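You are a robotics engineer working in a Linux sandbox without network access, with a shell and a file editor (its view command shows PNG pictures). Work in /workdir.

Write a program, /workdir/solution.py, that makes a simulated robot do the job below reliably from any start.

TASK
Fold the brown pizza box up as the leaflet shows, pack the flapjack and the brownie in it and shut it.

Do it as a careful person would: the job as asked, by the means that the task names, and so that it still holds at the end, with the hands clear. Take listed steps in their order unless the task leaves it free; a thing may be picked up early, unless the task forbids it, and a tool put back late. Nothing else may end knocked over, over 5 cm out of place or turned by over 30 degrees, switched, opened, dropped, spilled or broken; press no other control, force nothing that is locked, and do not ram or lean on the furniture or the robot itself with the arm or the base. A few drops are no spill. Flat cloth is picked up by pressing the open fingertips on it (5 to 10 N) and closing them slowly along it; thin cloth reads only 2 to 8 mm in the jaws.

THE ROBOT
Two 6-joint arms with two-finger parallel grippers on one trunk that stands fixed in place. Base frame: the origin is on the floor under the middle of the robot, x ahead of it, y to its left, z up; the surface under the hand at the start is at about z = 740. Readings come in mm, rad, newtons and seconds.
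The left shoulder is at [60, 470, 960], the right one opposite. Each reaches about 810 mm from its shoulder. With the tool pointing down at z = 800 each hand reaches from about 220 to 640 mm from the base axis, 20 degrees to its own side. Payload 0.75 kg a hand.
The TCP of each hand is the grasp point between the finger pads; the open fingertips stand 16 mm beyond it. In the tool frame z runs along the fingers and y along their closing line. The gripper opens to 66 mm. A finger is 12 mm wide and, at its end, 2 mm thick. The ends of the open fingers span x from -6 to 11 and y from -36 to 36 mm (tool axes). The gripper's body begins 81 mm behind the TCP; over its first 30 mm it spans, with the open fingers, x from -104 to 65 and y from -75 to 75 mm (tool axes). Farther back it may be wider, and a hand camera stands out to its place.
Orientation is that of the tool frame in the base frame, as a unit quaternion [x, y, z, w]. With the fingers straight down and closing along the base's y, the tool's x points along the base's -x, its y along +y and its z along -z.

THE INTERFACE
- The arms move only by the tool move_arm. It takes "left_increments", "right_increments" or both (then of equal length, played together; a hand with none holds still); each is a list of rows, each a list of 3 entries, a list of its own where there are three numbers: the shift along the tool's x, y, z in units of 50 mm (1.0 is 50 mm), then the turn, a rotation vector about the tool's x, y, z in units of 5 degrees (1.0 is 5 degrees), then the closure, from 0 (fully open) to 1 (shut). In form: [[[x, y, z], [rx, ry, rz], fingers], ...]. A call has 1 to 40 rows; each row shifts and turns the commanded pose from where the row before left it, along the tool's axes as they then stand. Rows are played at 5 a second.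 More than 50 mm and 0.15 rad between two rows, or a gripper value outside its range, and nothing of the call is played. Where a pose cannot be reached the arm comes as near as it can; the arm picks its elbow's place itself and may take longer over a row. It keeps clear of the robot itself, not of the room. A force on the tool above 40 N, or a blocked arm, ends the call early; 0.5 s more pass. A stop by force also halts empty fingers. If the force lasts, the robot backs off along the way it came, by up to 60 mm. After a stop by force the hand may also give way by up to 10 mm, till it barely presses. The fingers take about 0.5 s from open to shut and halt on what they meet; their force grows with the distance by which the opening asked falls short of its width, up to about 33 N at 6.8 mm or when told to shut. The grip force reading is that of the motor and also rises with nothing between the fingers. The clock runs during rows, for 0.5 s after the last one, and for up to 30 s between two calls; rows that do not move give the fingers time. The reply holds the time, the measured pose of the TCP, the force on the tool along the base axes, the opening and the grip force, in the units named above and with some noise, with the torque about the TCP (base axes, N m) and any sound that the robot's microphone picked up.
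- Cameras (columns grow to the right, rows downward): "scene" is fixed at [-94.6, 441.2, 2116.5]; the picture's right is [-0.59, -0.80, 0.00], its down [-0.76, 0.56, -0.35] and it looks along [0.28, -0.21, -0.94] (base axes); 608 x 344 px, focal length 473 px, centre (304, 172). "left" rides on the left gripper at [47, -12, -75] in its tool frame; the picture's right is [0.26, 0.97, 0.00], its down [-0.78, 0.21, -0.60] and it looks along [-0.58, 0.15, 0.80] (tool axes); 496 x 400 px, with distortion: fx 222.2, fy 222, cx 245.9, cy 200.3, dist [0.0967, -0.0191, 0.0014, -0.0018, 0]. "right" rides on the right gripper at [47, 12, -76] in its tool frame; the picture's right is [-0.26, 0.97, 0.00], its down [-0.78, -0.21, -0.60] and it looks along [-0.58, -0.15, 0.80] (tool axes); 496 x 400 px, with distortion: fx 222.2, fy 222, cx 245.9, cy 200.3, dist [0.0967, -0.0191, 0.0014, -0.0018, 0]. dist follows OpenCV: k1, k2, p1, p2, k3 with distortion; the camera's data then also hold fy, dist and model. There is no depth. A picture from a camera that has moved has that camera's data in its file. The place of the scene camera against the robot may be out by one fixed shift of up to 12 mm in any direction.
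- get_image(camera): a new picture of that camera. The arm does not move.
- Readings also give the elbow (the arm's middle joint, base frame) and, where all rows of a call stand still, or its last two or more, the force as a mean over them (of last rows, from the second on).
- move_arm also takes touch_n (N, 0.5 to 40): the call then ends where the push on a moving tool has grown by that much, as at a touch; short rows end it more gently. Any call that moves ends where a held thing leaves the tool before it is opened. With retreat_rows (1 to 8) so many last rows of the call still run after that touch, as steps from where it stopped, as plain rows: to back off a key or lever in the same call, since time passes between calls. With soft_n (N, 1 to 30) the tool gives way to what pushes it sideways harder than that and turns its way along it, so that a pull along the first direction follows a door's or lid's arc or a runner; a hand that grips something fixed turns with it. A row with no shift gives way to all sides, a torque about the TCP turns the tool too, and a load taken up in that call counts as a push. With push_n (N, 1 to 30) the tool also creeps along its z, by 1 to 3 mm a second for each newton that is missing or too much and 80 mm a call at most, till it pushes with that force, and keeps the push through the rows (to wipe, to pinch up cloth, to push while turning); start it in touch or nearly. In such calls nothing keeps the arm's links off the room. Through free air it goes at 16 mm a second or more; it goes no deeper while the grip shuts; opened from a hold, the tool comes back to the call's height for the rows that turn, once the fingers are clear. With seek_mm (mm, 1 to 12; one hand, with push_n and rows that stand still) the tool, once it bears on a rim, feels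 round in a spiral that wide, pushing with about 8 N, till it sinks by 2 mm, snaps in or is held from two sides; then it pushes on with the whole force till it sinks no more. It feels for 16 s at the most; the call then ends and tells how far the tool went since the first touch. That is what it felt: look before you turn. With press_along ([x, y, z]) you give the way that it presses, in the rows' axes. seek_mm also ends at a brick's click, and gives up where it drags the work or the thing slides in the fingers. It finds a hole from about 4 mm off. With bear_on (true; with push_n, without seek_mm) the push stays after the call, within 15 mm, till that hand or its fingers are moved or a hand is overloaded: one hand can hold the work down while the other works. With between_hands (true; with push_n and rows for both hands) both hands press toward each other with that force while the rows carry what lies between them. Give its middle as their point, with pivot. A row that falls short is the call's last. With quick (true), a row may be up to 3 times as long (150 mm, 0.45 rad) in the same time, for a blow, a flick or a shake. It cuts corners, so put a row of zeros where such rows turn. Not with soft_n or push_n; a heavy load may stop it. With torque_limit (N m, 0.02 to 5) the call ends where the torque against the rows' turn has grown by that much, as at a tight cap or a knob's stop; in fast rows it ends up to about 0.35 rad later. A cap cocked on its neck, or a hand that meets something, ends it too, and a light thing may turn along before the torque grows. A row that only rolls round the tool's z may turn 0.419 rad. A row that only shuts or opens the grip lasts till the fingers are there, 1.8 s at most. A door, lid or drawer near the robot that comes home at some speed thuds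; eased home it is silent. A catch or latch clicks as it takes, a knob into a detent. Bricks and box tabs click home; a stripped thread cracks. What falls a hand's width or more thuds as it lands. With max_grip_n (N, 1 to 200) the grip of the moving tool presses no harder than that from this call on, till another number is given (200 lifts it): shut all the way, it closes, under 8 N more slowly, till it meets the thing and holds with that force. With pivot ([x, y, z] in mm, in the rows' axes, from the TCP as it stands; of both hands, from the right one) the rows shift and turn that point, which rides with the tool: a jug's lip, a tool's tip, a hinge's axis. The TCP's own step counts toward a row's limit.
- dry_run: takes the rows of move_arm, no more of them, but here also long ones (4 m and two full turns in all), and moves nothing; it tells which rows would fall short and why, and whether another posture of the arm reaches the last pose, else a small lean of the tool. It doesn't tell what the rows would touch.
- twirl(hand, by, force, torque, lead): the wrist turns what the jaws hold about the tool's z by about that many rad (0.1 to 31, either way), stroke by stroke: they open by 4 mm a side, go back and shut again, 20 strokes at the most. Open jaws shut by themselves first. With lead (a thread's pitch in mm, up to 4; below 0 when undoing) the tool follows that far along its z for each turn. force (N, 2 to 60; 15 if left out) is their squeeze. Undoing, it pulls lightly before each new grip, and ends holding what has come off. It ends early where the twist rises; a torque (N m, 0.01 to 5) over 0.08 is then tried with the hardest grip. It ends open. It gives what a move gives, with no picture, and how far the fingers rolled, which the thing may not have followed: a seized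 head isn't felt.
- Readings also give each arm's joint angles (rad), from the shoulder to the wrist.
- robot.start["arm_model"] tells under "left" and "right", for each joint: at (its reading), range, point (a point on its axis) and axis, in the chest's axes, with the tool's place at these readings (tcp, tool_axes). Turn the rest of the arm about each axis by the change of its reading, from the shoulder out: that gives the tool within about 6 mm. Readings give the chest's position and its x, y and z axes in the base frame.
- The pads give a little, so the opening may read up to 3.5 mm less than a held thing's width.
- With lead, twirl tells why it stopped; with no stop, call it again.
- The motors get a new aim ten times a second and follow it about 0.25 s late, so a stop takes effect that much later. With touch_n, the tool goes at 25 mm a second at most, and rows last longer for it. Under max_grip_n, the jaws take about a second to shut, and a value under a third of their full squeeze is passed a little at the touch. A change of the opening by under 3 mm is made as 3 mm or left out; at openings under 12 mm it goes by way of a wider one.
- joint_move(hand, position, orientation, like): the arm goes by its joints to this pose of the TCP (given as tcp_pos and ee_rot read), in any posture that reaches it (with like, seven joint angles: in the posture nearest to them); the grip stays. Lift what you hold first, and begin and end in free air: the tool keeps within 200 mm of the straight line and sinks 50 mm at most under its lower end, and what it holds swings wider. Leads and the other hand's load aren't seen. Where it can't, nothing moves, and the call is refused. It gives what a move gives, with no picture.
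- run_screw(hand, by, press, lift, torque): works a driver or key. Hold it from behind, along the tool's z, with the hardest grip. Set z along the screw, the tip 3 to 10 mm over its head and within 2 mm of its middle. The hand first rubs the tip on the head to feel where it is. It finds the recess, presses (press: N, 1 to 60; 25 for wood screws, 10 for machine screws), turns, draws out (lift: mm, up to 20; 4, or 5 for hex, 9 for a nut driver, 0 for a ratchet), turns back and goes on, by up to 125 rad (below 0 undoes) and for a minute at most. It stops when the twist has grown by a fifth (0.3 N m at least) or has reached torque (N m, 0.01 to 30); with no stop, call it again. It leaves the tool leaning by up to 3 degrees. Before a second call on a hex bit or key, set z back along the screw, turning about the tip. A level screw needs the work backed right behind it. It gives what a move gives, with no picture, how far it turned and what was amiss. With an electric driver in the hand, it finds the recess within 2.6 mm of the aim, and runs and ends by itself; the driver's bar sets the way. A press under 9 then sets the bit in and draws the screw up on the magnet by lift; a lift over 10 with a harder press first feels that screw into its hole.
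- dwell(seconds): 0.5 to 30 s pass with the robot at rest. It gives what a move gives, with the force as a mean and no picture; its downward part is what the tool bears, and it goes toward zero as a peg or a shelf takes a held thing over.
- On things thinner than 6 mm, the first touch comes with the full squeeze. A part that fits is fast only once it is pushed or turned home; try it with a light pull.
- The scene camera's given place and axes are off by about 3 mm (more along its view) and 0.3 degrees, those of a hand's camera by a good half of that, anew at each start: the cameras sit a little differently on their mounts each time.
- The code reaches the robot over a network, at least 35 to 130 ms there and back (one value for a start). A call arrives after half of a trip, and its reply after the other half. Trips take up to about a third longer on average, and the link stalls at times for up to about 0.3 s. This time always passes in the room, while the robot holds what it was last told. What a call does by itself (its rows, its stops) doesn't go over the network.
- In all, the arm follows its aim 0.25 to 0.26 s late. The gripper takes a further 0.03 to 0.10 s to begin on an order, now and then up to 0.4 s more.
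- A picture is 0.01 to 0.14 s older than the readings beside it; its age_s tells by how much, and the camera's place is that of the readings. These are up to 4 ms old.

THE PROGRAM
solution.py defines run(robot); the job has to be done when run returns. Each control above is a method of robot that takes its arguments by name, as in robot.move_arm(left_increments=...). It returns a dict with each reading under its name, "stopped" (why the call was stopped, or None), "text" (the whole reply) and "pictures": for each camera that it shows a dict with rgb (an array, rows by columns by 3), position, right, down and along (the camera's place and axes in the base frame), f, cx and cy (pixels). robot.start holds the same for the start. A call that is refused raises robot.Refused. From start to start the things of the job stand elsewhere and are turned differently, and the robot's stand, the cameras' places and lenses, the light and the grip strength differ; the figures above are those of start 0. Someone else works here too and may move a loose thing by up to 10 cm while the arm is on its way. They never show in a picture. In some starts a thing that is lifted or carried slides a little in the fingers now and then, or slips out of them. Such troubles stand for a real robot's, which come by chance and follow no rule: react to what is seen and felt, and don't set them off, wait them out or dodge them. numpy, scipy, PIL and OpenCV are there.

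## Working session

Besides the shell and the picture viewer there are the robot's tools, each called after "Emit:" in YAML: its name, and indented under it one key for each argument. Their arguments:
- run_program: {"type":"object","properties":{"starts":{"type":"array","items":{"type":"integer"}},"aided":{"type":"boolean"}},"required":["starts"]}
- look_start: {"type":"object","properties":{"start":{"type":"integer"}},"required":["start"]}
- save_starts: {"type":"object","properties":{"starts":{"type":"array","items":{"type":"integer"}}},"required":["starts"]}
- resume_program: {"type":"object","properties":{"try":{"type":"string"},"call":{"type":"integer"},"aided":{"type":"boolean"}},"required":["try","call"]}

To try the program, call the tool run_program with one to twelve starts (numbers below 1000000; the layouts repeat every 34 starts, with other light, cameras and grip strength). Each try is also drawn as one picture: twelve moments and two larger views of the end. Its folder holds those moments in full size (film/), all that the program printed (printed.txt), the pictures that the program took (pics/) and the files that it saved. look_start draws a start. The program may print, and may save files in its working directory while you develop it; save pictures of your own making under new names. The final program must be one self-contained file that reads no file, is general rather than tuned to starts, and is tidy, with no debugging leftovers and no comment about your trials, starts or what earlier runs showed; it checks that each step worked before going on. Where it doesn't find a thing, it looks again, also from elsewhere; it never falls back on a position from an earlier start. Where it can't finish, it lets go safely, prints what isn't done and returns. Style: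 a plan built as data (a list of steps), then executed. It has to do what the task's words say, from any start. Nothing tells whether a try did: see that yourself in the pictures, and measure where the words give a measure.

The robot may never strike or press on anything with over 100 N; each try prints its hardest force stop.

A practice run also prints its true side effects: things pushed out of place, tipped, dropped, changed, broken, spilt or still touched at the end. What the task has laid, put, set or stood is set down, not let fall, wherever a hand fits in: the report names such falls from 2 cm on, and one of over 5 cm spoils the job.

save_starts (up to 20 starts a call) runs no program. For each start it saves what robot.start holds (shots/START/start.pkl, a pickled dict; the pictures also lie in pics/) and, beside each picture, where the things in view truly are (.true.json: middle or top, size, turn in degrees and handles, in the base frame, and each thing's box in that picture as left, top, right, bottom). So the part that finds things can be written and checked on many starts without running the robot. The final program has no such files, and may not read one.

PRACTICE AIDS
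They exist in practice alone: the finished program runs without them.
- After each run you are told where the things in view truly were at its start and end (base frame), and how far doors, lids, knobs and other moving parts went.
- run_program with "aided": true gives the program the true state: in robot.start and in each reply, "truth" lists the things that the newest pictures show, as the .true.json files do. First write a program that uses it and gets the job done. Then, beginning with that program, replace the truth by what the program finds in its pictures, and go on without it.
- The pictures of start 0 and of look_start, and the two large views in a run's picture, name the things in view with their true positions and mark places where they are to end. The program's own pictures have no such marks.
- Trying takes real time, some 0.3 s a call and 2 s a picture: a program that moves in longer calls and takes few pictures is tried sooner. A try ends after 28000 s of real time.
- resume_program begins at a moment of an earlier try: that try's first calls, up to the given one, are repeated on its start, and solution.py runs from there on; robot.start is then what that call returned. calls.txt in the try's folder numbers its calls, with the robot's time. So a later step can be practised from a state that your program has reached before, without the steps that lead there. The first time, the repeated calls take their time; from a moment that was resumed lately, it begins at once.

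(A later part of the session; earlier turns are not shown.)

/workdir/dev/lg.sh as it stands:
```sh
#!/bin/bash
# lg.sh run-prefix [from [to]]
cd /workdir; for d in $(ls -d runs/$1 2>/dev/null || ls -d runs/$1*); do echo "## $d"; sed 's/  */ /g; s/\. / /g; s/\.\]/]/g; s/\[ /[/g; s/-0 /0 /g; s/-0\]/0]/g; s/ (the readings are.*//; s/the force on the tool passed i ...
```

```bash
cd /workdir; dev/lg.sh 077_start50 1 999 | sed -n '/== 12/,$p' | grep -v "^ \|^Trace\|^$" | cut -c1-175
```

```text
[409 1211s] == 12 pack the flapjack
[409 1211s] cast left spare 14 at [442 -6 -11]
[411 1221s] l confirm [289 -106 29] 
[413 1223s] l confirm [289 -106 29] 
[416 1229s] took w50.8 f2.7 fz=774 ftilt=25
[421 1241s] laid x=533 y=219 yaw=-5 fx=444 fy=35 fz=748 fyaw=-102 ftilt=0
[431 1267s] seek_box
[438 1282s] inspect err [-1 -2 0] rb:92/88 lb:92/88 WT:74/80 | 
[446 1306s] l confirm [441 33 78] 
[448 1308s] l confirm [442 33 78] 
[451 1314s] took w50.2 f4.4 fx=446 fz=784
[456 1324s] laid fx=290 fy=202 fz=748 fyaw=-30
[457 1324s] l confirm [289 201 150] 
[458 1328s] park at [289 201 150] False 
[458 1328s] slide [532 217 -5] -> [460 60 -11]
[460 1336s] l confirm err [-3 -2 0] rb:92/88 lb:92/88 WT:74/80 
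[461 1340s] l take lag[-2 2 -2] F[2 -1 -1] w2 x=530
[464 1346s] l leave lag[-1 1 -1] F[0 -1 -2] w30 x=463 y=61 yaw=-12
[464 1346s] slid to [460 60 -11] 
[468 1357s] inspect err [-2 -1 0] rb:92/88 lb:92/88 WT:73/80 | 
[468 1357s] cast left spare 24 at [461 60 -12]
[470 1362s] l confirm [289 201 150] 
[472 1364s] l confirm [289 202 150] 
[475 1370s] took w50.2 f4.0 fz=783
[480 1381s] laid fx=471 fy=98 fz=751 fyaw=-102
[484 1393s] inspect err [-2 0 0] rb:92/88 lb:92/88 WT:71/80 | 
[487 1401s] == 13 pack the brownie
[487 1401s] cast left spare 13 at [461 61 -11]
[488 1409s] sync left [0 -4 -8 1 0 0]
[490 1409s] l confirm [621 651 29] 
[492 1411s] l confirm [621 651 29] 
[495 1418s] took w46.2 f3.0 bx=622 bz=781
[501 1438s] laid bx=460 by=33 bz=751 byaw=-102
[505 1455s] inspect err [-2 -1 0] rb:92/88 lb:92/88 WT:70/80 | 
[508 1464s] == 14 shut the lid
[508 1464s] cast left spare 21 at [461 60 -11]
[510 1468s] r confirm err [-3 -2 0] rb:92/88 lb:92/88 WT:70/80 
[511 1472s] r take lag[-1 1 -2] F[-2 -2 3] w2 
[513 1488s] l raise lag[6 4 2] F[-3 2 0] w0 BW=90 LID=21
[515 1495s] r free lag[2 -2 -1] F[3 2 0] w26 
[516 1498s] l lower lag[3 1 4] F[1 1 1] w0 LID=61
[518 1502s] r confirm err [-3 -2 0] WT:70/80 
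[519 1504s] r catch lag[2 0 1] F[-1 -2 1] w53 BW=88 LID=66 FL=74
[520 1508s] l block lag[4 2 2] F[-2 0 1] w0 
[521 1509s] r curl lag[0 -3 -7] F[2 1 0] w39 LID=74 FL=96
[521 1509s] TROUBLE in play: the right hand cannot reach 
[529 1534s] inspect err [-1 -1 0] rb:92/89 lb:92/89 WT:69/80 BW:53/49 LID:33/40 | BW=49 LID=40 FL=64 y=55 fy=94 by=30
[529 1534s] cast left spare 21 at [460 54 -12]
[531 1539s] r confirm err [-2 -1 0] rb:92/89 lb:92/89 WT:69/80 BW:53/49 LID:33/40 
[532 1543s] r take lag[1 1 0] F[-2 -1 3] w2 
[534 1552s] l raise lag[0 1 2] F[-2 1 0] w0 BW=68 LID=48
[536 1559s] r free lag[1 -1 -2] F[1 3 0] w26 
[537 1563s] l lower lag[5 4 13] F[0 3 9] w0 rb=91 BW=74 LID=55 x=454 y=8 fx=463 fy=50 bx=452 by=-15
[539 1567s] r confirm err [13 54 1] rb:92/89 lb:92/89 WT:69/80 BW:90/72 LID:62/54 FL:63/54 rb=89 FL=54 x=446 y=3 yaw=-16 fx=460 fy=46 fyaw=-105 bx=445 by=-18 byaw=-106
[540 1569s] r catch lag[9 -4 -2] F[0 -6 1] w52 BW=67 FL=154
[541 1573s] l block lag[-1 -2 2] F[0 0 -2] w0 BW=47 LID=39 FL=79 x=444 fx=458
[542 1574s] r curl lag[-7 0 -9] F[2 3 0] w39 
[543 1577s] r tuck lag[-3 -1 -7] F[-2 -3 1] w66 H[1 -6 5] [1 -1 -1] 
[544 1579s] r press lag[-3 -5 -14] F[0 0 1] w66 
[546 1589s] r off lag[0 0 0] F[-1 -4 0] w66 
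[547 1591s] l leave lag[-1 -1 2] F[1 0 -1] w0 
[557 1617s] inspect err [13 50 0] LS:94/91 rb:92/88 lb:92/89 WT:69/80 BW:51/47 LID:52/39 FL:61/79 | 
[557 1617s] cast left spare 14 at [457 52 -16]
[559 1623s] TROUBLE in confirm: a thing is not where it was 
[566 1644s] inspect err [12 48 0] LS:94/91 rb:92/88 lb:92/89 FW:87/90 WT:69/80 LID:54/39 FL:60/79 | 
[566 1644s] cast left spare 13 at [456 50 -16]
[568 1650s] TROUBLE in confirm: a thing is not where it was 
[575 1671s] inspect err [11 44 0] LS:94/91 rb:92/88 lb:92/89 FW:86/90 WT:69/80 LID:54/39 FL:61/79 | 
FAILED Traceback (most recent call last):
<run_path>.Trouble: could not shut the lid
[576 1671s] end 
```

```bash
cd /workdir; dev/lg.sh 077_start61 1 999 | sed -n '/== 13/,$p' | grep -v "^ \|^Trace\|^$" | cut -c1-175; cat src/d_vision.py
```

```text
[453 1264s] == 13 pack the brownie
[453 1264s] cast left spare 25 at [401 91 14]
[456 1279s] l confirm [201 922 -60] 
[458 1280s] l confirm [202 923 -60] 
[461 1288s] STOPPED stopped in row 5 (left hand): the held thing left the tool; the commanded pose is now the measured one
[461 1288s] TROUBLE in take_bar: stopped in row 5 (left hand): the held thing left the tool; the commanded pose is now the measured one by=930 byaw=-66
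[468 1309s] inspect err [-5 -5 0] rb:93/89 WT:65/80 | 
[493 1372s] TROUBLE in seek_bar: the brownie was not found 
[496 1379s] inspect err [-5 -4 0] rb:94/89 WT:64/80 | 
[521 1441s] TROUBLE in seek_bar: the brownie was not found 
[524 1448s] inspect err [-5 -4 0] rb:93/89 WT:63/80 | 
[549 1510s] TROUBLE in seek_bar: the brownie was not found 
[552 1517s] inspect err [-5 -3 0] rb:93/89 WT:63/80 | 
FAILED Traceback (most recent call last):
<run_path>.Trouble: could not pack the brownie
[559 1530s] end 

# ---------------------------------------------------------------- seeing

LEAFLET_WIDTH, LEAFLET_HEIGHT, LEAFLET_LEAN = 420.0, 265.0, 27.0
TABLE_FRONT, TABLE_BACK, TABLE_END = -450.0, 250.0, 650.0     # the table's edges, from the leaflet's lower edge
CELL = 4.0
MAP_X, MAP_Y = np.arange(-100, 1000, CELL), np.arange(-700, 900, CELL)
MAP = grid(MAP_X, MAP_Y).reshape(len(MAP_X), len(MAP_Y), 2)


class View:
    """A picture and the camera that took it."""

    def __init__(self, picture, arm=None):
        self.lens, self.arm = picture, arm
        self.read_q = arm.solve(arm.seat @ camera_pose(picture) @ inv(arm.mount))[0] if arm else None
        self.rgb = picture['rgb'].astype(np.float32)
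        total = self.rgb.sum(2)
        self.brown = cv2.GaussianBlur((self.rgb[..., 0] - self.rgb[..., 2]) / (total + 30), (0, 0), .8)
        self.light = cv2.GaussianBlur(total / 3, (0, 0), .8)
        self.dark = .45 * np.percentile(self.light, 70)
        for side in (1, -1) if arm else ():
            self.hide((FINGER_CORNERS + [0, arm.width / 2, 0]) * [1, side, 1], arm.mount)

    def hide(self, corners, pose):
        """Black out what lies behind a body with these corners."""
        for image in (self.light, self.brown):
            cv2.fillConvexPoly(image, cv2.convexHull(self.project(corners, pose).astype(np.int32)), 0)

    def of_bar(self, bar, box):
        """A copy in which this bar is browner than card, and the raised panels of the box are blacked out."""
        view, lit = copy(self), self.light > self.dark
        grey = np.percentile(self.brown[lit], 15)
        logs = np.log(cv2.GaussianBlur(self.rgb, (0, 0), 1) + 4)
        *weights, constant = TINTS[bar.name]
        tint = (logs - np.median(logs[lit & (self.brown <= grey + .01)], 0)) @ weights + constant
        view.alike = ndimage.grey_closing(np.minimum(vote(tint, .5, .3), vote(self.brown, grey + .06, .03)), 3)
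        view.brown = self.brown + .04 * cv2.GaussianBlur(view.alike, (0, 0), .6)
        view.light = np.where(self.brown > grey + .08, np.maximum(self.light, self.dark + 1), self.light)
        for outline in BOX.outlines(box.state):
            if outline[:, 2].max() > TABLE + 20:
                view.hide(outline, self.pose)
        return view

    def hide_balls(self, balls):
        around = unit(grid(*[(-1, 0, 1)] * 3))
        for ball in placed(inv(self.pose), balls):
            if ball[2] > 1.5 * ball[3]:
                self.hide(ball[:3] + ball[3] * around, np.eye(4))

    @property
    def pose(self):
        if self.arm is None:
            return camera_pose(self.lens)
        return self.arm.forward(self.read_q + self.arm.offset) @ self.arm.camera

    def project(self, points, pose):
        d = apply(inv(pose), points)
        depth = np.maximum(d[..., 2], 1)
        x, y = d[..., 0] / depth, d[..., 1] / depth
        k1, k2, p1, p2, _ = self.lens.get('dist', [0] * 5)
        r2 = np.minimum(x * x + y * y, 3)
        radial, near = 1 + k1 * r2 + k2 * r2 * r2, r2 < 3
        x, y = (x * radial + near * (2 * p1 * x * y + p2 * (r2 + 2 * x * x)),
                y * radial + near * (2 * p2 * x * y + p1 * (r2 + 2 * y * y)))
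        f, fy = self.lens['f'], self.lens.get('fy', self.lens['f'])
        return np.stack([x * f + self.lens['cx'], y * fy + self.lens['cy']], -1).clip(-3e4, 3e4)

    def in_the_open(self, points):
        """Which points the robot's plate does not hide."""
        eye = self.pose[:3, 3]
        crossing = points[..., 0] + (eye[0] - points[..., 0]) * (PLATE_TOP - 15 - TABLE) / max(eye[2] - TABLE, 120)
        return crossing > PLATE_FRONT - 10

    def silhouette(self, shape, state, pose):
        mask = np.zeros(self.light.shape, np.uint8)
        for part, border in zip(shape.parts(state), shape.border):
            for z in np.linspace(0, shape.thickness, 2 + int(shape.thickness / 4)):
                corners = self.project(apply(part, with_column(border, z)), pose)
                cv2.fillPoly(mask, [np.round(corners * 16).astype(np.int32)], 1, shift=4)
        return mask

    def agreement(self, shape, states, pose):
        """For each state of a thing, the brown pixels that it covers less the grey ones."""
        masks, lit = np.array([self.silhouette(shape, state, pose) for state in states]), self.light > self.dark
        level = (np.median(self.brown[lit & masks.all(0)]) + np.percentile(self.brown[lit], 15)) / 2
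        return (masks * lit * vote(self.brown, level, .03)).sum((1, 2))

    def from_above(self, image, height=0.0):
        """The image laid out on the map of the table; not a number where it shows nothing."""
        points = with_column(MAP.reshape(-1, 2), TABLE + height)
        pixels = self.project(points, self.pose)
        pixels[~self.in_the_open(points)] = -9
        pixels = pixels.reshape(MAP.shape).astype(np.float32)
        return cv2.remap(image, pixels, None, cv2.INTER_LINEAR, borderValue=[np.nan] * 3)


def sample(image, pixels, outside=np.nan):
    return ndimage.map_coordinates(image, [pixels[..., 1], pixels[..., 0]], output=float, order=1, cval=outside)


def match_outline(view, shape, state, pose, reach):
    """Look for the step from brown to grey across the shape's silhouette, up to so many pixels off.

    Gives the points of the rim that ought to show, their panels, the way outward in the picture,
    and the pixels where the step was found (not a number where none was).
    """
    parts = shape.parts(state)[shape.owner]

    def world(points, z):
        return apply(parts, with_column(points, z)[:, None])[:, 0]

    def pixels(points, z):
        return view.project(world(points, z), pose)

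    middle = pixels(shape.rim, shape.thickness / 2)
    along = pixels(shape.rim + shape.normal[:, ::-1] * [-1, 1], shape.thickness / 2) - middle
    outward = unit(along[:, ::-1] * [-1, 1])
    facing = ((pixels(shape.rim + shape.normal, shape.thickness / 2) - middle) * outward).sum(1)
    outward *= np.sign(facing)[:, None]
    height = shape.thickness * (((pixels(shape.rim, shape.thickness) - middle) * outward).sum(1) > 0)
    at = pixels(shape.rim, height)
    covered = view.silhouette(shape, state, pose)
    shows = (abs(facing) > .12 * norm(along, axis=1)) & view.in_the_open(world(shape.rim, 0))
    for step in (2, 4):
        shows &= sample(covered, at + step * outward, 1) < .3
    shows &= (sample(view.light, at + 3 * outward, 0) > view.dark) & (sample(view.light, at - 3 * outward, 0) > 0)
    at, outward = at[shows], outward[shows]

    steps = np.arange(-reach - 3, reach + 3.1, .5)
    line = at[:, None] + outward[:, None] * steps[:, None]
    brown, light = sample(view.brown, line), sample(view.light, line)
    clear = (brown[:, :-12] - brown[:, 12:] > .06) & (light[:, 12:] > view.dark)
    slope = np.where(clear, brown[:, 4:-8] - brown[:, 8:-4], 0)
    best, each = slope.argmax(1).clip(1, slope.shape[1] - 2), np.arange(len(at))
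    before, peak, after = (slope[each, best + k] for k in (-1, 0, 1))
    found = (peak > .025) & (peak >= np.maximum(before, after))
    off = steps[6:-6][best] + .25 * (before - after) / np.minimum(before - 2 * peak + after, -1e-9)
    target = at + outward * np.where(found, off, np.nan)[:, None]
    return with_column(shape.rim, height)[shows], shape.owner[shows], outward, target


@dataclass
class Fit:
    state: np.ndarray
    cov: np.ndarray
    camera: np.ndarray
    camera_cov: np.ndarray
    due: int                           # points of the rim that ought to lie on an edge in the picture
    hits: int                          # those that do

    @property
    def share(self):
        return self.hits / max(self.due, 1)


def fit_outline(view, shape, state, cov, camera_spread, reaches):
    """The state of a thing and the pose of the camera that best explain its silhouette in a picture."""
    size, pose = len(state), view.pose
    start = np.r_[state, np.zeros(6)]
    prior = np.diag(np.r_[np.zeros(size), np.asarray(camera_spread, float) ** -2])
    prior[:size, :size] = inv(cov)
    x, information, misses = start.copy(), prior, np.zeros(0)
    for reach in reaches:
        points, owner, outward, target = match_outline(view, shape, x[:size], pose @ from_vector(x[size:]), reach)
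        found = np.isfinite(target[:, 0])
        misses = np.full(len(found), np.inf)
        if found.sum() < 8:
            break
        noise = max(.8, reach / 3)
        for _ in range(3):
            trials = x + .01 * np.vstack([np.zeros(len(x)), np.eye(len(x))])
            world = apply(shape.parts(trials[:, :size])[:, owner[found]], points[found, None])[..., 0, :]
            cameras = pose @ np.array([from_vector(v) for v in trials[:, size:]])
            errors = ((view.project(world, cameras) - target[found]) * outward[found]).sum(-1)
            slopes = (errors[1:] - errors[0]) / .01
            weights = 1 / (1 + (errors[0] / max(.6, reach / 5)) ** 2) / noise ** 2
            information = prior + (slopes * weights) @ slopes.T
            x -= np.linalg.solve(information, slopes @ (weights * errors[0]) + prior @ (x - start))
        misses[found] = abs(errors[0])
    cov = inv(information)
    return Fit(x[:size], cov[:size, :size], pose @ from_vector(x[size:]), cov[size:, size:], len(misses),
               int((misses < 1.3).sum()))


def table_map(views):
    """Colours on the map, as multiples of the table's own; not a number where no picture shows anything."""
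    layers = [np.full(MAP.shape[:2] + (3,), np.nan)]
    for view in views:
        brown, light, rgb = map(view.from_above, (view.brown, view.light, view.rgb))
        lit = (light > view.dark) & (norm(MAP - [400, 100], axis=-1) < 450)
        if lit.sum() > 300:
            grey = np.percentile(brown[lit], 20)
            shown = (light > view.dark) | (brown > grey + .1)
            layers.append(np.where(shown[..., None], rgb / np.median(rgb[lit & (brown <= grey + .01)], 0), np.nan))
    layers = np.sort(layers, 0)
    count = np.isfinite(layers).sum(0, keepdims=True)
    return sum(np.take_along_axis(layers, k, 0)[0] for k in (count // 2, (count - 1) // 2)) / 2


def brownness(colours):
    return (colours[..., 0] - colours[..., 2]) / colours.sum(-1)


def vote(values, level, width):
    """From -1 well below the level to 1 well above it, and 0 where nothing is known."""
    return np.nan_to_num(np.clip((values - level) / width, -1, 1)).astype(np.float32)


def best_places(evidence, stencil, yaws, count, spacing):
    """The places (score, x, y, yaw) where a stencil, given for each yaw, agrees best with a map."""
    scores = np.array([cv2.filter2D(evidence, -1, stencil(yaw), borderType=cv2.BORDER_CONSTANT) for yaw in yaws])
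    places = []
    for _ in range(count):
        k, i, j = np.unravel_index(scores.argmax(), scores.shape)
        places.append((scores[k, i, j], MAP_X[i], MAP_Y[j], yaws[k]))
        alike = abs(wrap(yaws - yaws[k])) < spacing[1]
        scores[alike[:, None, None] & (norm(MAP - MAP[i, j], axis=-1) < spacing[0])] = -np.inf
    return places


def footprint_stencil(shape, angles, fringe):
    """Weights that add up to 1 over the shape as seen from above, and to -1 over a fringe round it."""
    def stencil(yaw):
        borders = [outline[:, 1::-1] / CELL for outline in shape.outlines(shape.state(angles, (0, 0, yaw)))]
        half = int(max(abs(b).max() for b in borders) + fringe / CELL + 2)
        inside = np.zeros((2 * half + 1,) * 2, np.uint8)
        for border in borders:
            cv2.fillPoly(inside, [np.round((border + half) * 16).astype(np.int32)], 1, shift=4)
        around = (ndimage.distance_transform_edt(1 - inside) <= fringe / CELL) & (inside == 0)
        return (inside / inside.sum() - around / around.sum()).astype(np.float32)
    return stencil


WIDE = (30, 30, 20, 12, 8, 5, 3, 3)
NARROW = (10, 10, 6, 4, 3, 3)
SCENE = [7, 7, 7, .3, .3, .3]          # how far a camera's pose may be out: the scene's,
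LOOSE = [12, 12, 12, 4, 4, 4]          # a hand's before its arm is calibrated,
TIGHT = [1, 1, 1, .2, .2, .2]          # and after


def find_box(views, angles, yaws, hand_spread):
    """The box, folded by these angles, or None. The first view is the scene's."""
    evidence = vote(brownness(table_map(views)), .09, .03)
    best, most = None, 60
    for _, *place in best_places(evidence, footprint_stencil(BOX, angles, 40), yaws, 4, (60, 40)):
        box, score = Thing(BOX, place), 0
        box.expect_place(place, 25, 6)
        box.expect_angles({name: angle for name, angle in angles.items() if angle}, 3)
        for view in views:
            fit = fit_outline(view, BOX, box.state, box.cov, *((hand_spread, WIDE) if view.arm else (SCENE, NARROW)))
            score += fit.hits * fit.share ** 2
            if fit.hits > 25 and fit.share > .45:
                box.state, box.cov = fit.state, fit.cov
        if score > most:
            best, most = box, score
    return best


def find_leaflet(colours):
    """A frame at the middle of the leaflet's lower edge, or None."""
    def stencil(yaw):
        cells = grid(*[np.arange(-70, 71) * CELL] * 2)
        deep, along = (cells @ turn('z', yaw)[:2, :2]).T
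        within = abs(along) < LEAFLET_WIDTH / 2
        paper = within & (deep > 0) & (deep < 14)
        front = within & (deep < 0) & (deep > -24)
        ends = ~within & (abs(along) < LEAFLET_WIDTH / 2 + 50) & (abs(deep) < 14)
        return (paper / paper.sum() - (front / front.sum() + ends / ends.sum()) / 2).reshape(141, 141).astype(np.float32)

    score, *place = best_places(vote(colours[..., 2], 1.25, .2), stencil, np.arange(-90, 91, 1.5), 1, (0, 0))[0]
    return on_table(*place) if score > 1 else None


def likeliest_place(views, room, bar):
    """Where on the table the views show most of a bar, and how well: 2 at best."""
    cells = with_column(MAP.reshape(-1, 2), TABLE)
    deep, along, _ = apply(inv(room.leaflet), cells).T
    beyond = (deep > -5) & (abs(along) < LEAFLET_WIDTH / 2 + deep / 3) | (room.support(cells) < -25)
    layers = []
    for view in views:
        view = view.of_bar(bar, room.box)
        layers.append(view.from_above(np.where(view.light > view.dark, view.alike, np.nan), BAR.thickness - 2))
    evidence = np.nansum(layers, 0) / np.isfinite(layers).sum(0).clip(1)
    evidence[beyond.reshape(evidence.shape)] = -1
    stencil = footprint_stencil(BAR, {}, 16)
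    score, *place = best_places(evidence.astype(np.float32), stencil, np.arange(-90, 90, 6.), 1, (0, 0))[0]
    return place, score


def find_bar(views, room, bar):
    """Look for a bar in the views. Tells whether a hand's camera shows it."""
    place, score = likeliest_place(views, room, bar)
    found = Thing(BAR, place).roughly(8, 6)
    for view in views if score > .9 else ():
        fit = fit_outline(view.of_bar(bar, room.box), BAR, found.state, found.cov, TIGHT, NARROW)
        if view.arm and fit.hits >= 20 and fit.share > .55:
            found.state, found.cov, bar.lost = fit.state, fit.cov, False
            room.put(bar, fit.state[:3])
    return not bar.lost


def calibrate(arms, views, blank):
    """Find the joint offsets and camera mounts that make all hand views agree on one flat blank. Tells whether they do."""
    joints, camera, seat = [1, .4, .55, 3, 1.8, 3], [1.3, 1.3, 3, .15, .15, .15], [4.5, 4.5, 1.5, .25, .25]
    spread = np.r_[np.tile(joints + camera + seat, 2), 30, 30, 6]
    place = blank.state[:3].copy()
    x = np.zeros(len(spread))

    def adopt(x):
        for arm, part in zip(arms, x[:-3].reshape(2, -1)):
            arm.offset, arm.camera = part[:6].copy(), arm.mount @ from_vector(part[6:12])
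            arm.seat = shift(*arm.shoulder) @ from_vector(np.r_[part[12:], 0]) @ shift(*-arm.shoulder)
        blank.expect_place(place + x[-3:], .01, .001)

    def misfits(x):
        adopt(x)
        return np.concatenate([x / spread] + [weight @ to_vector(inv(blank.pose @ seen) @ view.pose)
                                              for view, seen, weight in sights])

    for reaches in (WIDE, WIDE[2:], NARROW):
        adopt(x)
        sights = []
        for view in views:
            fit = fit_outline(view, BOX, blank.state, blank.cov, [20, 20, 20, 5, 5, 5], reaches)
            if fit.hits > 40 and fit.share > .55:
                cov = fit.camera_cov + np.diag([.4] * 3 + [.1] * 3) ** 2
                sights.append((view, inv(blank.pose) @ fit.camera, np.linalg.cholesky(inv(cov)).T))
        result = optimize.least_squares(misfits, x, loss='soft_l1', f_scale=2, x_scale=spread)
        x = result.x
    adopt(x)
    agree = [view.arm for view in views if fit_outline(view, BOX, blank.state, blank.cov, TIGHT, (3, 3)).share > .6]
    return len(agree) >= .75 * len(views) and all(agree.count(arm) >= 4 for arm in arms)
```

```bash
cd /workdir; for d in runs/069* runs/070* runs/077*; do dev/lg.sh ${d#runs/} 1 999 | grep -E "took" | sed 's/.*took //; s/ [fb][xyz]=[-0-9]*//g; s/ [fb]yaw=[-0-9]*//' | tr '\n' ';' ; echo; done | paste - - | cut -c1-230; dev/lg.sh 077_start50 1 22 | cut -c1-250; dev/lg.sh 077_start51 1 999 | grep -E "==|slid|cast|park|nudge" | cut -c1-100 | tail -42
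```

```text
w50.4 f3.4;w46.8 f4.0 btilt=3;w50.8 f2.3;w47.2 f2.5;	w50.6 f3.9 ftilt=2;w50.6 f4.6;w46.6 f2.5;
w51.0 f2.3 ftilt=5;w45.6 f4.6;w50.2 f5.2;w44.3 f5.4;	w50.3 f4.2;w50.3 f3.4;w46.2 f3.2 btilt=2;w50.7 f2.7;
w50.3 f3.8;w47.6 f2.7;	w50.9 f2.7 ftilt=11;w50.9 f3.2;w45.6 f4.7;w44.9 f5.2;w50.9 f2.9;w45.4 f5.0;
w46.4 f3.9;w50.5 f4.6;w45.6 f5.1;	w50.6 f4.0;w46.9 f2.8 btilt=12;w46.4 f2.8;w50.6 f4.1;w47.1 f2.3;
w50.4 f4.2;w50.4 f4.4;w50.4 f4.1;w48.2 f2.0 btilt=17;w45.2 f4.5;	w50.3 f4.4 ftilt=7;w50.3 f4.6;w46.0 f4.3;w51.1 f2.6;w45.2 f4.5;
w50.4 f3.2;w50.3 f3.6;w44.8 f5.0;w50.2 f4.5;w46.8 f3.3;	w50.2 f4.9;w46.4 f3.2;
w50.3 f4.8;w46.5 f2.8;w46.4 f3.1;w50.3 f4.8;w44.2 f5.5;	w50.9 f2.7;w50.2 f4.6;
w50.2 f4.2 ftilt=2;w45.9 f3.2 btilt=5;w46.2 f3.5;w50.8 f2.7 ftilt=25;w50.2 f4.4;w50.2 f4.0;w46.2 f3.0;	w46.3 f3.4;w46.1 f3.9;w50.0 f4.2;
w50.8 f2.9 ftilt=3;w50.5 f5.8;w44.6 f5.8;w46.5 f3.4;w50.8 f3.1;w46.9 f3.3 btilt=15;w44.6 f5.7;	w50.7 f3.3;w47.2 f2.8;w50.6 f3.8;w47.3 f3.2;
w46.6 f3.5;w47.4 f3.5;w50.7 f2.9;	w50.2 f3.8;w50.2 f4.4;w46.2 f3.3;
w44.0 f5.5;w46.2 f2.9;w50.0 f4.7;	w50.4 f4.4;w45.1 f4.8;w46.2 f3.7;w51.1 f2.7;w44.4 f5.3;
w50.2 f3.8 ftilt=7;w50.2 f3.5;w47.6 f2.4;	w49.9 f5.5;w49.9 f5.2 ftilt=2;w46.4 f3.8;w50.3 f4.6;w47.2 f2.8;
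w50.5 f2.8 ftilt=4;w47.2 f3.1;w47.7 f2.3 btilt=17;w50.9 f2.3;w47.7 f2.6;	w50.9 f2.5 ftilt=18;w50.9 f2.8 ftilt=9;w45.2 f4.4;w50.9 f3.2;
## runs/077_start50
[34 111s] survey err [-2 -1 0] [array([326., -167., 84]), array([502., -158., 55])] x=420 y=144 yaw=-3 fx=329 fy=-164 fz=748 fyaw=-96 bx=504 by=-155 bz=748 byaw=-126
[34 111s] == 0 fold up the right wall
[36 149s] r confirm [326 -166 84] 
[38 150s] r confirm [325 -166 84] 
[41 157s] took w50.2 f4.2 fy=-166 fz=782 ftilt=2
[46 166s] laid fx=293 fy=-104 fz=748 fyaw=-151 ftilt=0
[48 166s] r confirm [290 -105 29] 
[49 172s] park at [290 -105 29] True 
[51 180s] r confirm [501 -157 54] 
[53 181s] r confirm [501 -157 54] 
[56 188s] took w45.9 f3.2 bz=783 btilt=5
[58 191s] STOPPED stopped in row 3 (right hand): the held thing left the tool; the commanded pose is now the measured one
[58 191s] TROUBLE in lay_bar: stopped in row 3 (right hand): the held thing left the tool; the commanded pose is now the measured one x=398 y=297 yaw=-7 bx=385 by=19 bz=7
[70 216s] seek_box
[77 227s] inspect err [-1 -2 0] | 
[81 236s] seek_bar [383 18 26] 
[83 245s] l confirm [382 17 26] 
[85 246s] l confirm [381 17 26] 
[88 253s] took w46.2 f3.5 bz=783
[93 267s] laid bx=620 by=652 bz=748 byaw=-150
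[94 267s] l confirm [620 649 29] 
[95 271s] park at [620 649 29] False 
[138 355s] cast left spare 4 at [446 121 4]
[165 421s] == 1 fold up the left wall
[165 421s] slide [443 124 6] -> [520 30 14]
[171 435s] slid to [520 30 14] 
[175 449s] cast right spare 12 at [519 32 14]
[199 508s] == 2 fold in the right front ear
[199 508s] slide [521 32 13] -> [400 -30 6]
[205 522s] slid to [400 -30 6] 
[209 533s] cast right spare 25 at [401 -35 6]
[226 593s] == 3 fold in the left front ear
[226 593s] slide [399 -35 6] -> [420 0 22]
[232 607s] slid to [420 0 22] 
[236 620s] cast right spare 25 at [419 -2 23]
[252 678s] == 4 fold in the right back ear
[252 678s] cast left spare 25 at [414 -4 21]
[268 734s] == 5 fold in the left back ear
[268 734s] cast right spare 16 at [413 -5 21]
[287 792s] == 6 fold up the front wall
[287 792s] slide [410 -5 20] -> [420 -120 6]
[293 806s] slid to [420 -120 6] 
[297 816s] cast right spare 12 at [420 -117 6]
[318 888s] == 7 roll the inner wall over and lock it
[318 888s] cast right spare 8 at [423 -116 6]
[336 934s] == 8 fold up the right wing
[336 934s] cast left spare 18 at [426 -116 5]
[358 1003s] == 9 fold up the left wing
[358 1003s] cast right spare 7 at [428 -116 6]
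[379 1060s] == 10 fold up the flap
[379 1060s] cast left spare 19 at [428 -118 6]
[401 1116s] == 11 raise the lid
[401 1116s] slide [429 -119 6] -> [400 -30 -10]
[407 1130s] slid to [400 -30 -10] 
[411 1143s] cast left spare 10 at [401 -30 -10]
[426 1190s] == 12 pack the flapjack
[426 1190s] cast right spare 16 at [399 -33 -11]
[445 1239s] == 13 pack the flapjack
[449 1260s] nudge to [262 -58 -23] fx=267 fy=-52 fyaw=-8
[453 1267s] slide [401 -32 -11] -> [440 -30 -10]
[459 1283s] slid to [440 -30 -10] 
[463 1295s] cast right spare 11 at [441 -32 -9]
[482 1340s] == 14 shut the lid
[482 1340s] cast left spare 22 at [439 -36 -9]
```

```bash
cd /workdir; wc -l src/*.py
```

```text
   116 src/a_geometry.py
   208 src/b_arm.py
   158 src/c_box.py
   334 src/d_vision.py
   248 src/e_rig.py
   189 src/f_roles.py
   496 src/g_steps.py
   134 src/h_plan.py
   129 src/i_look.py
    63 src/j_move.py
   273 src/k_bars.py
    92 src/l_run.py
  2440 total
```

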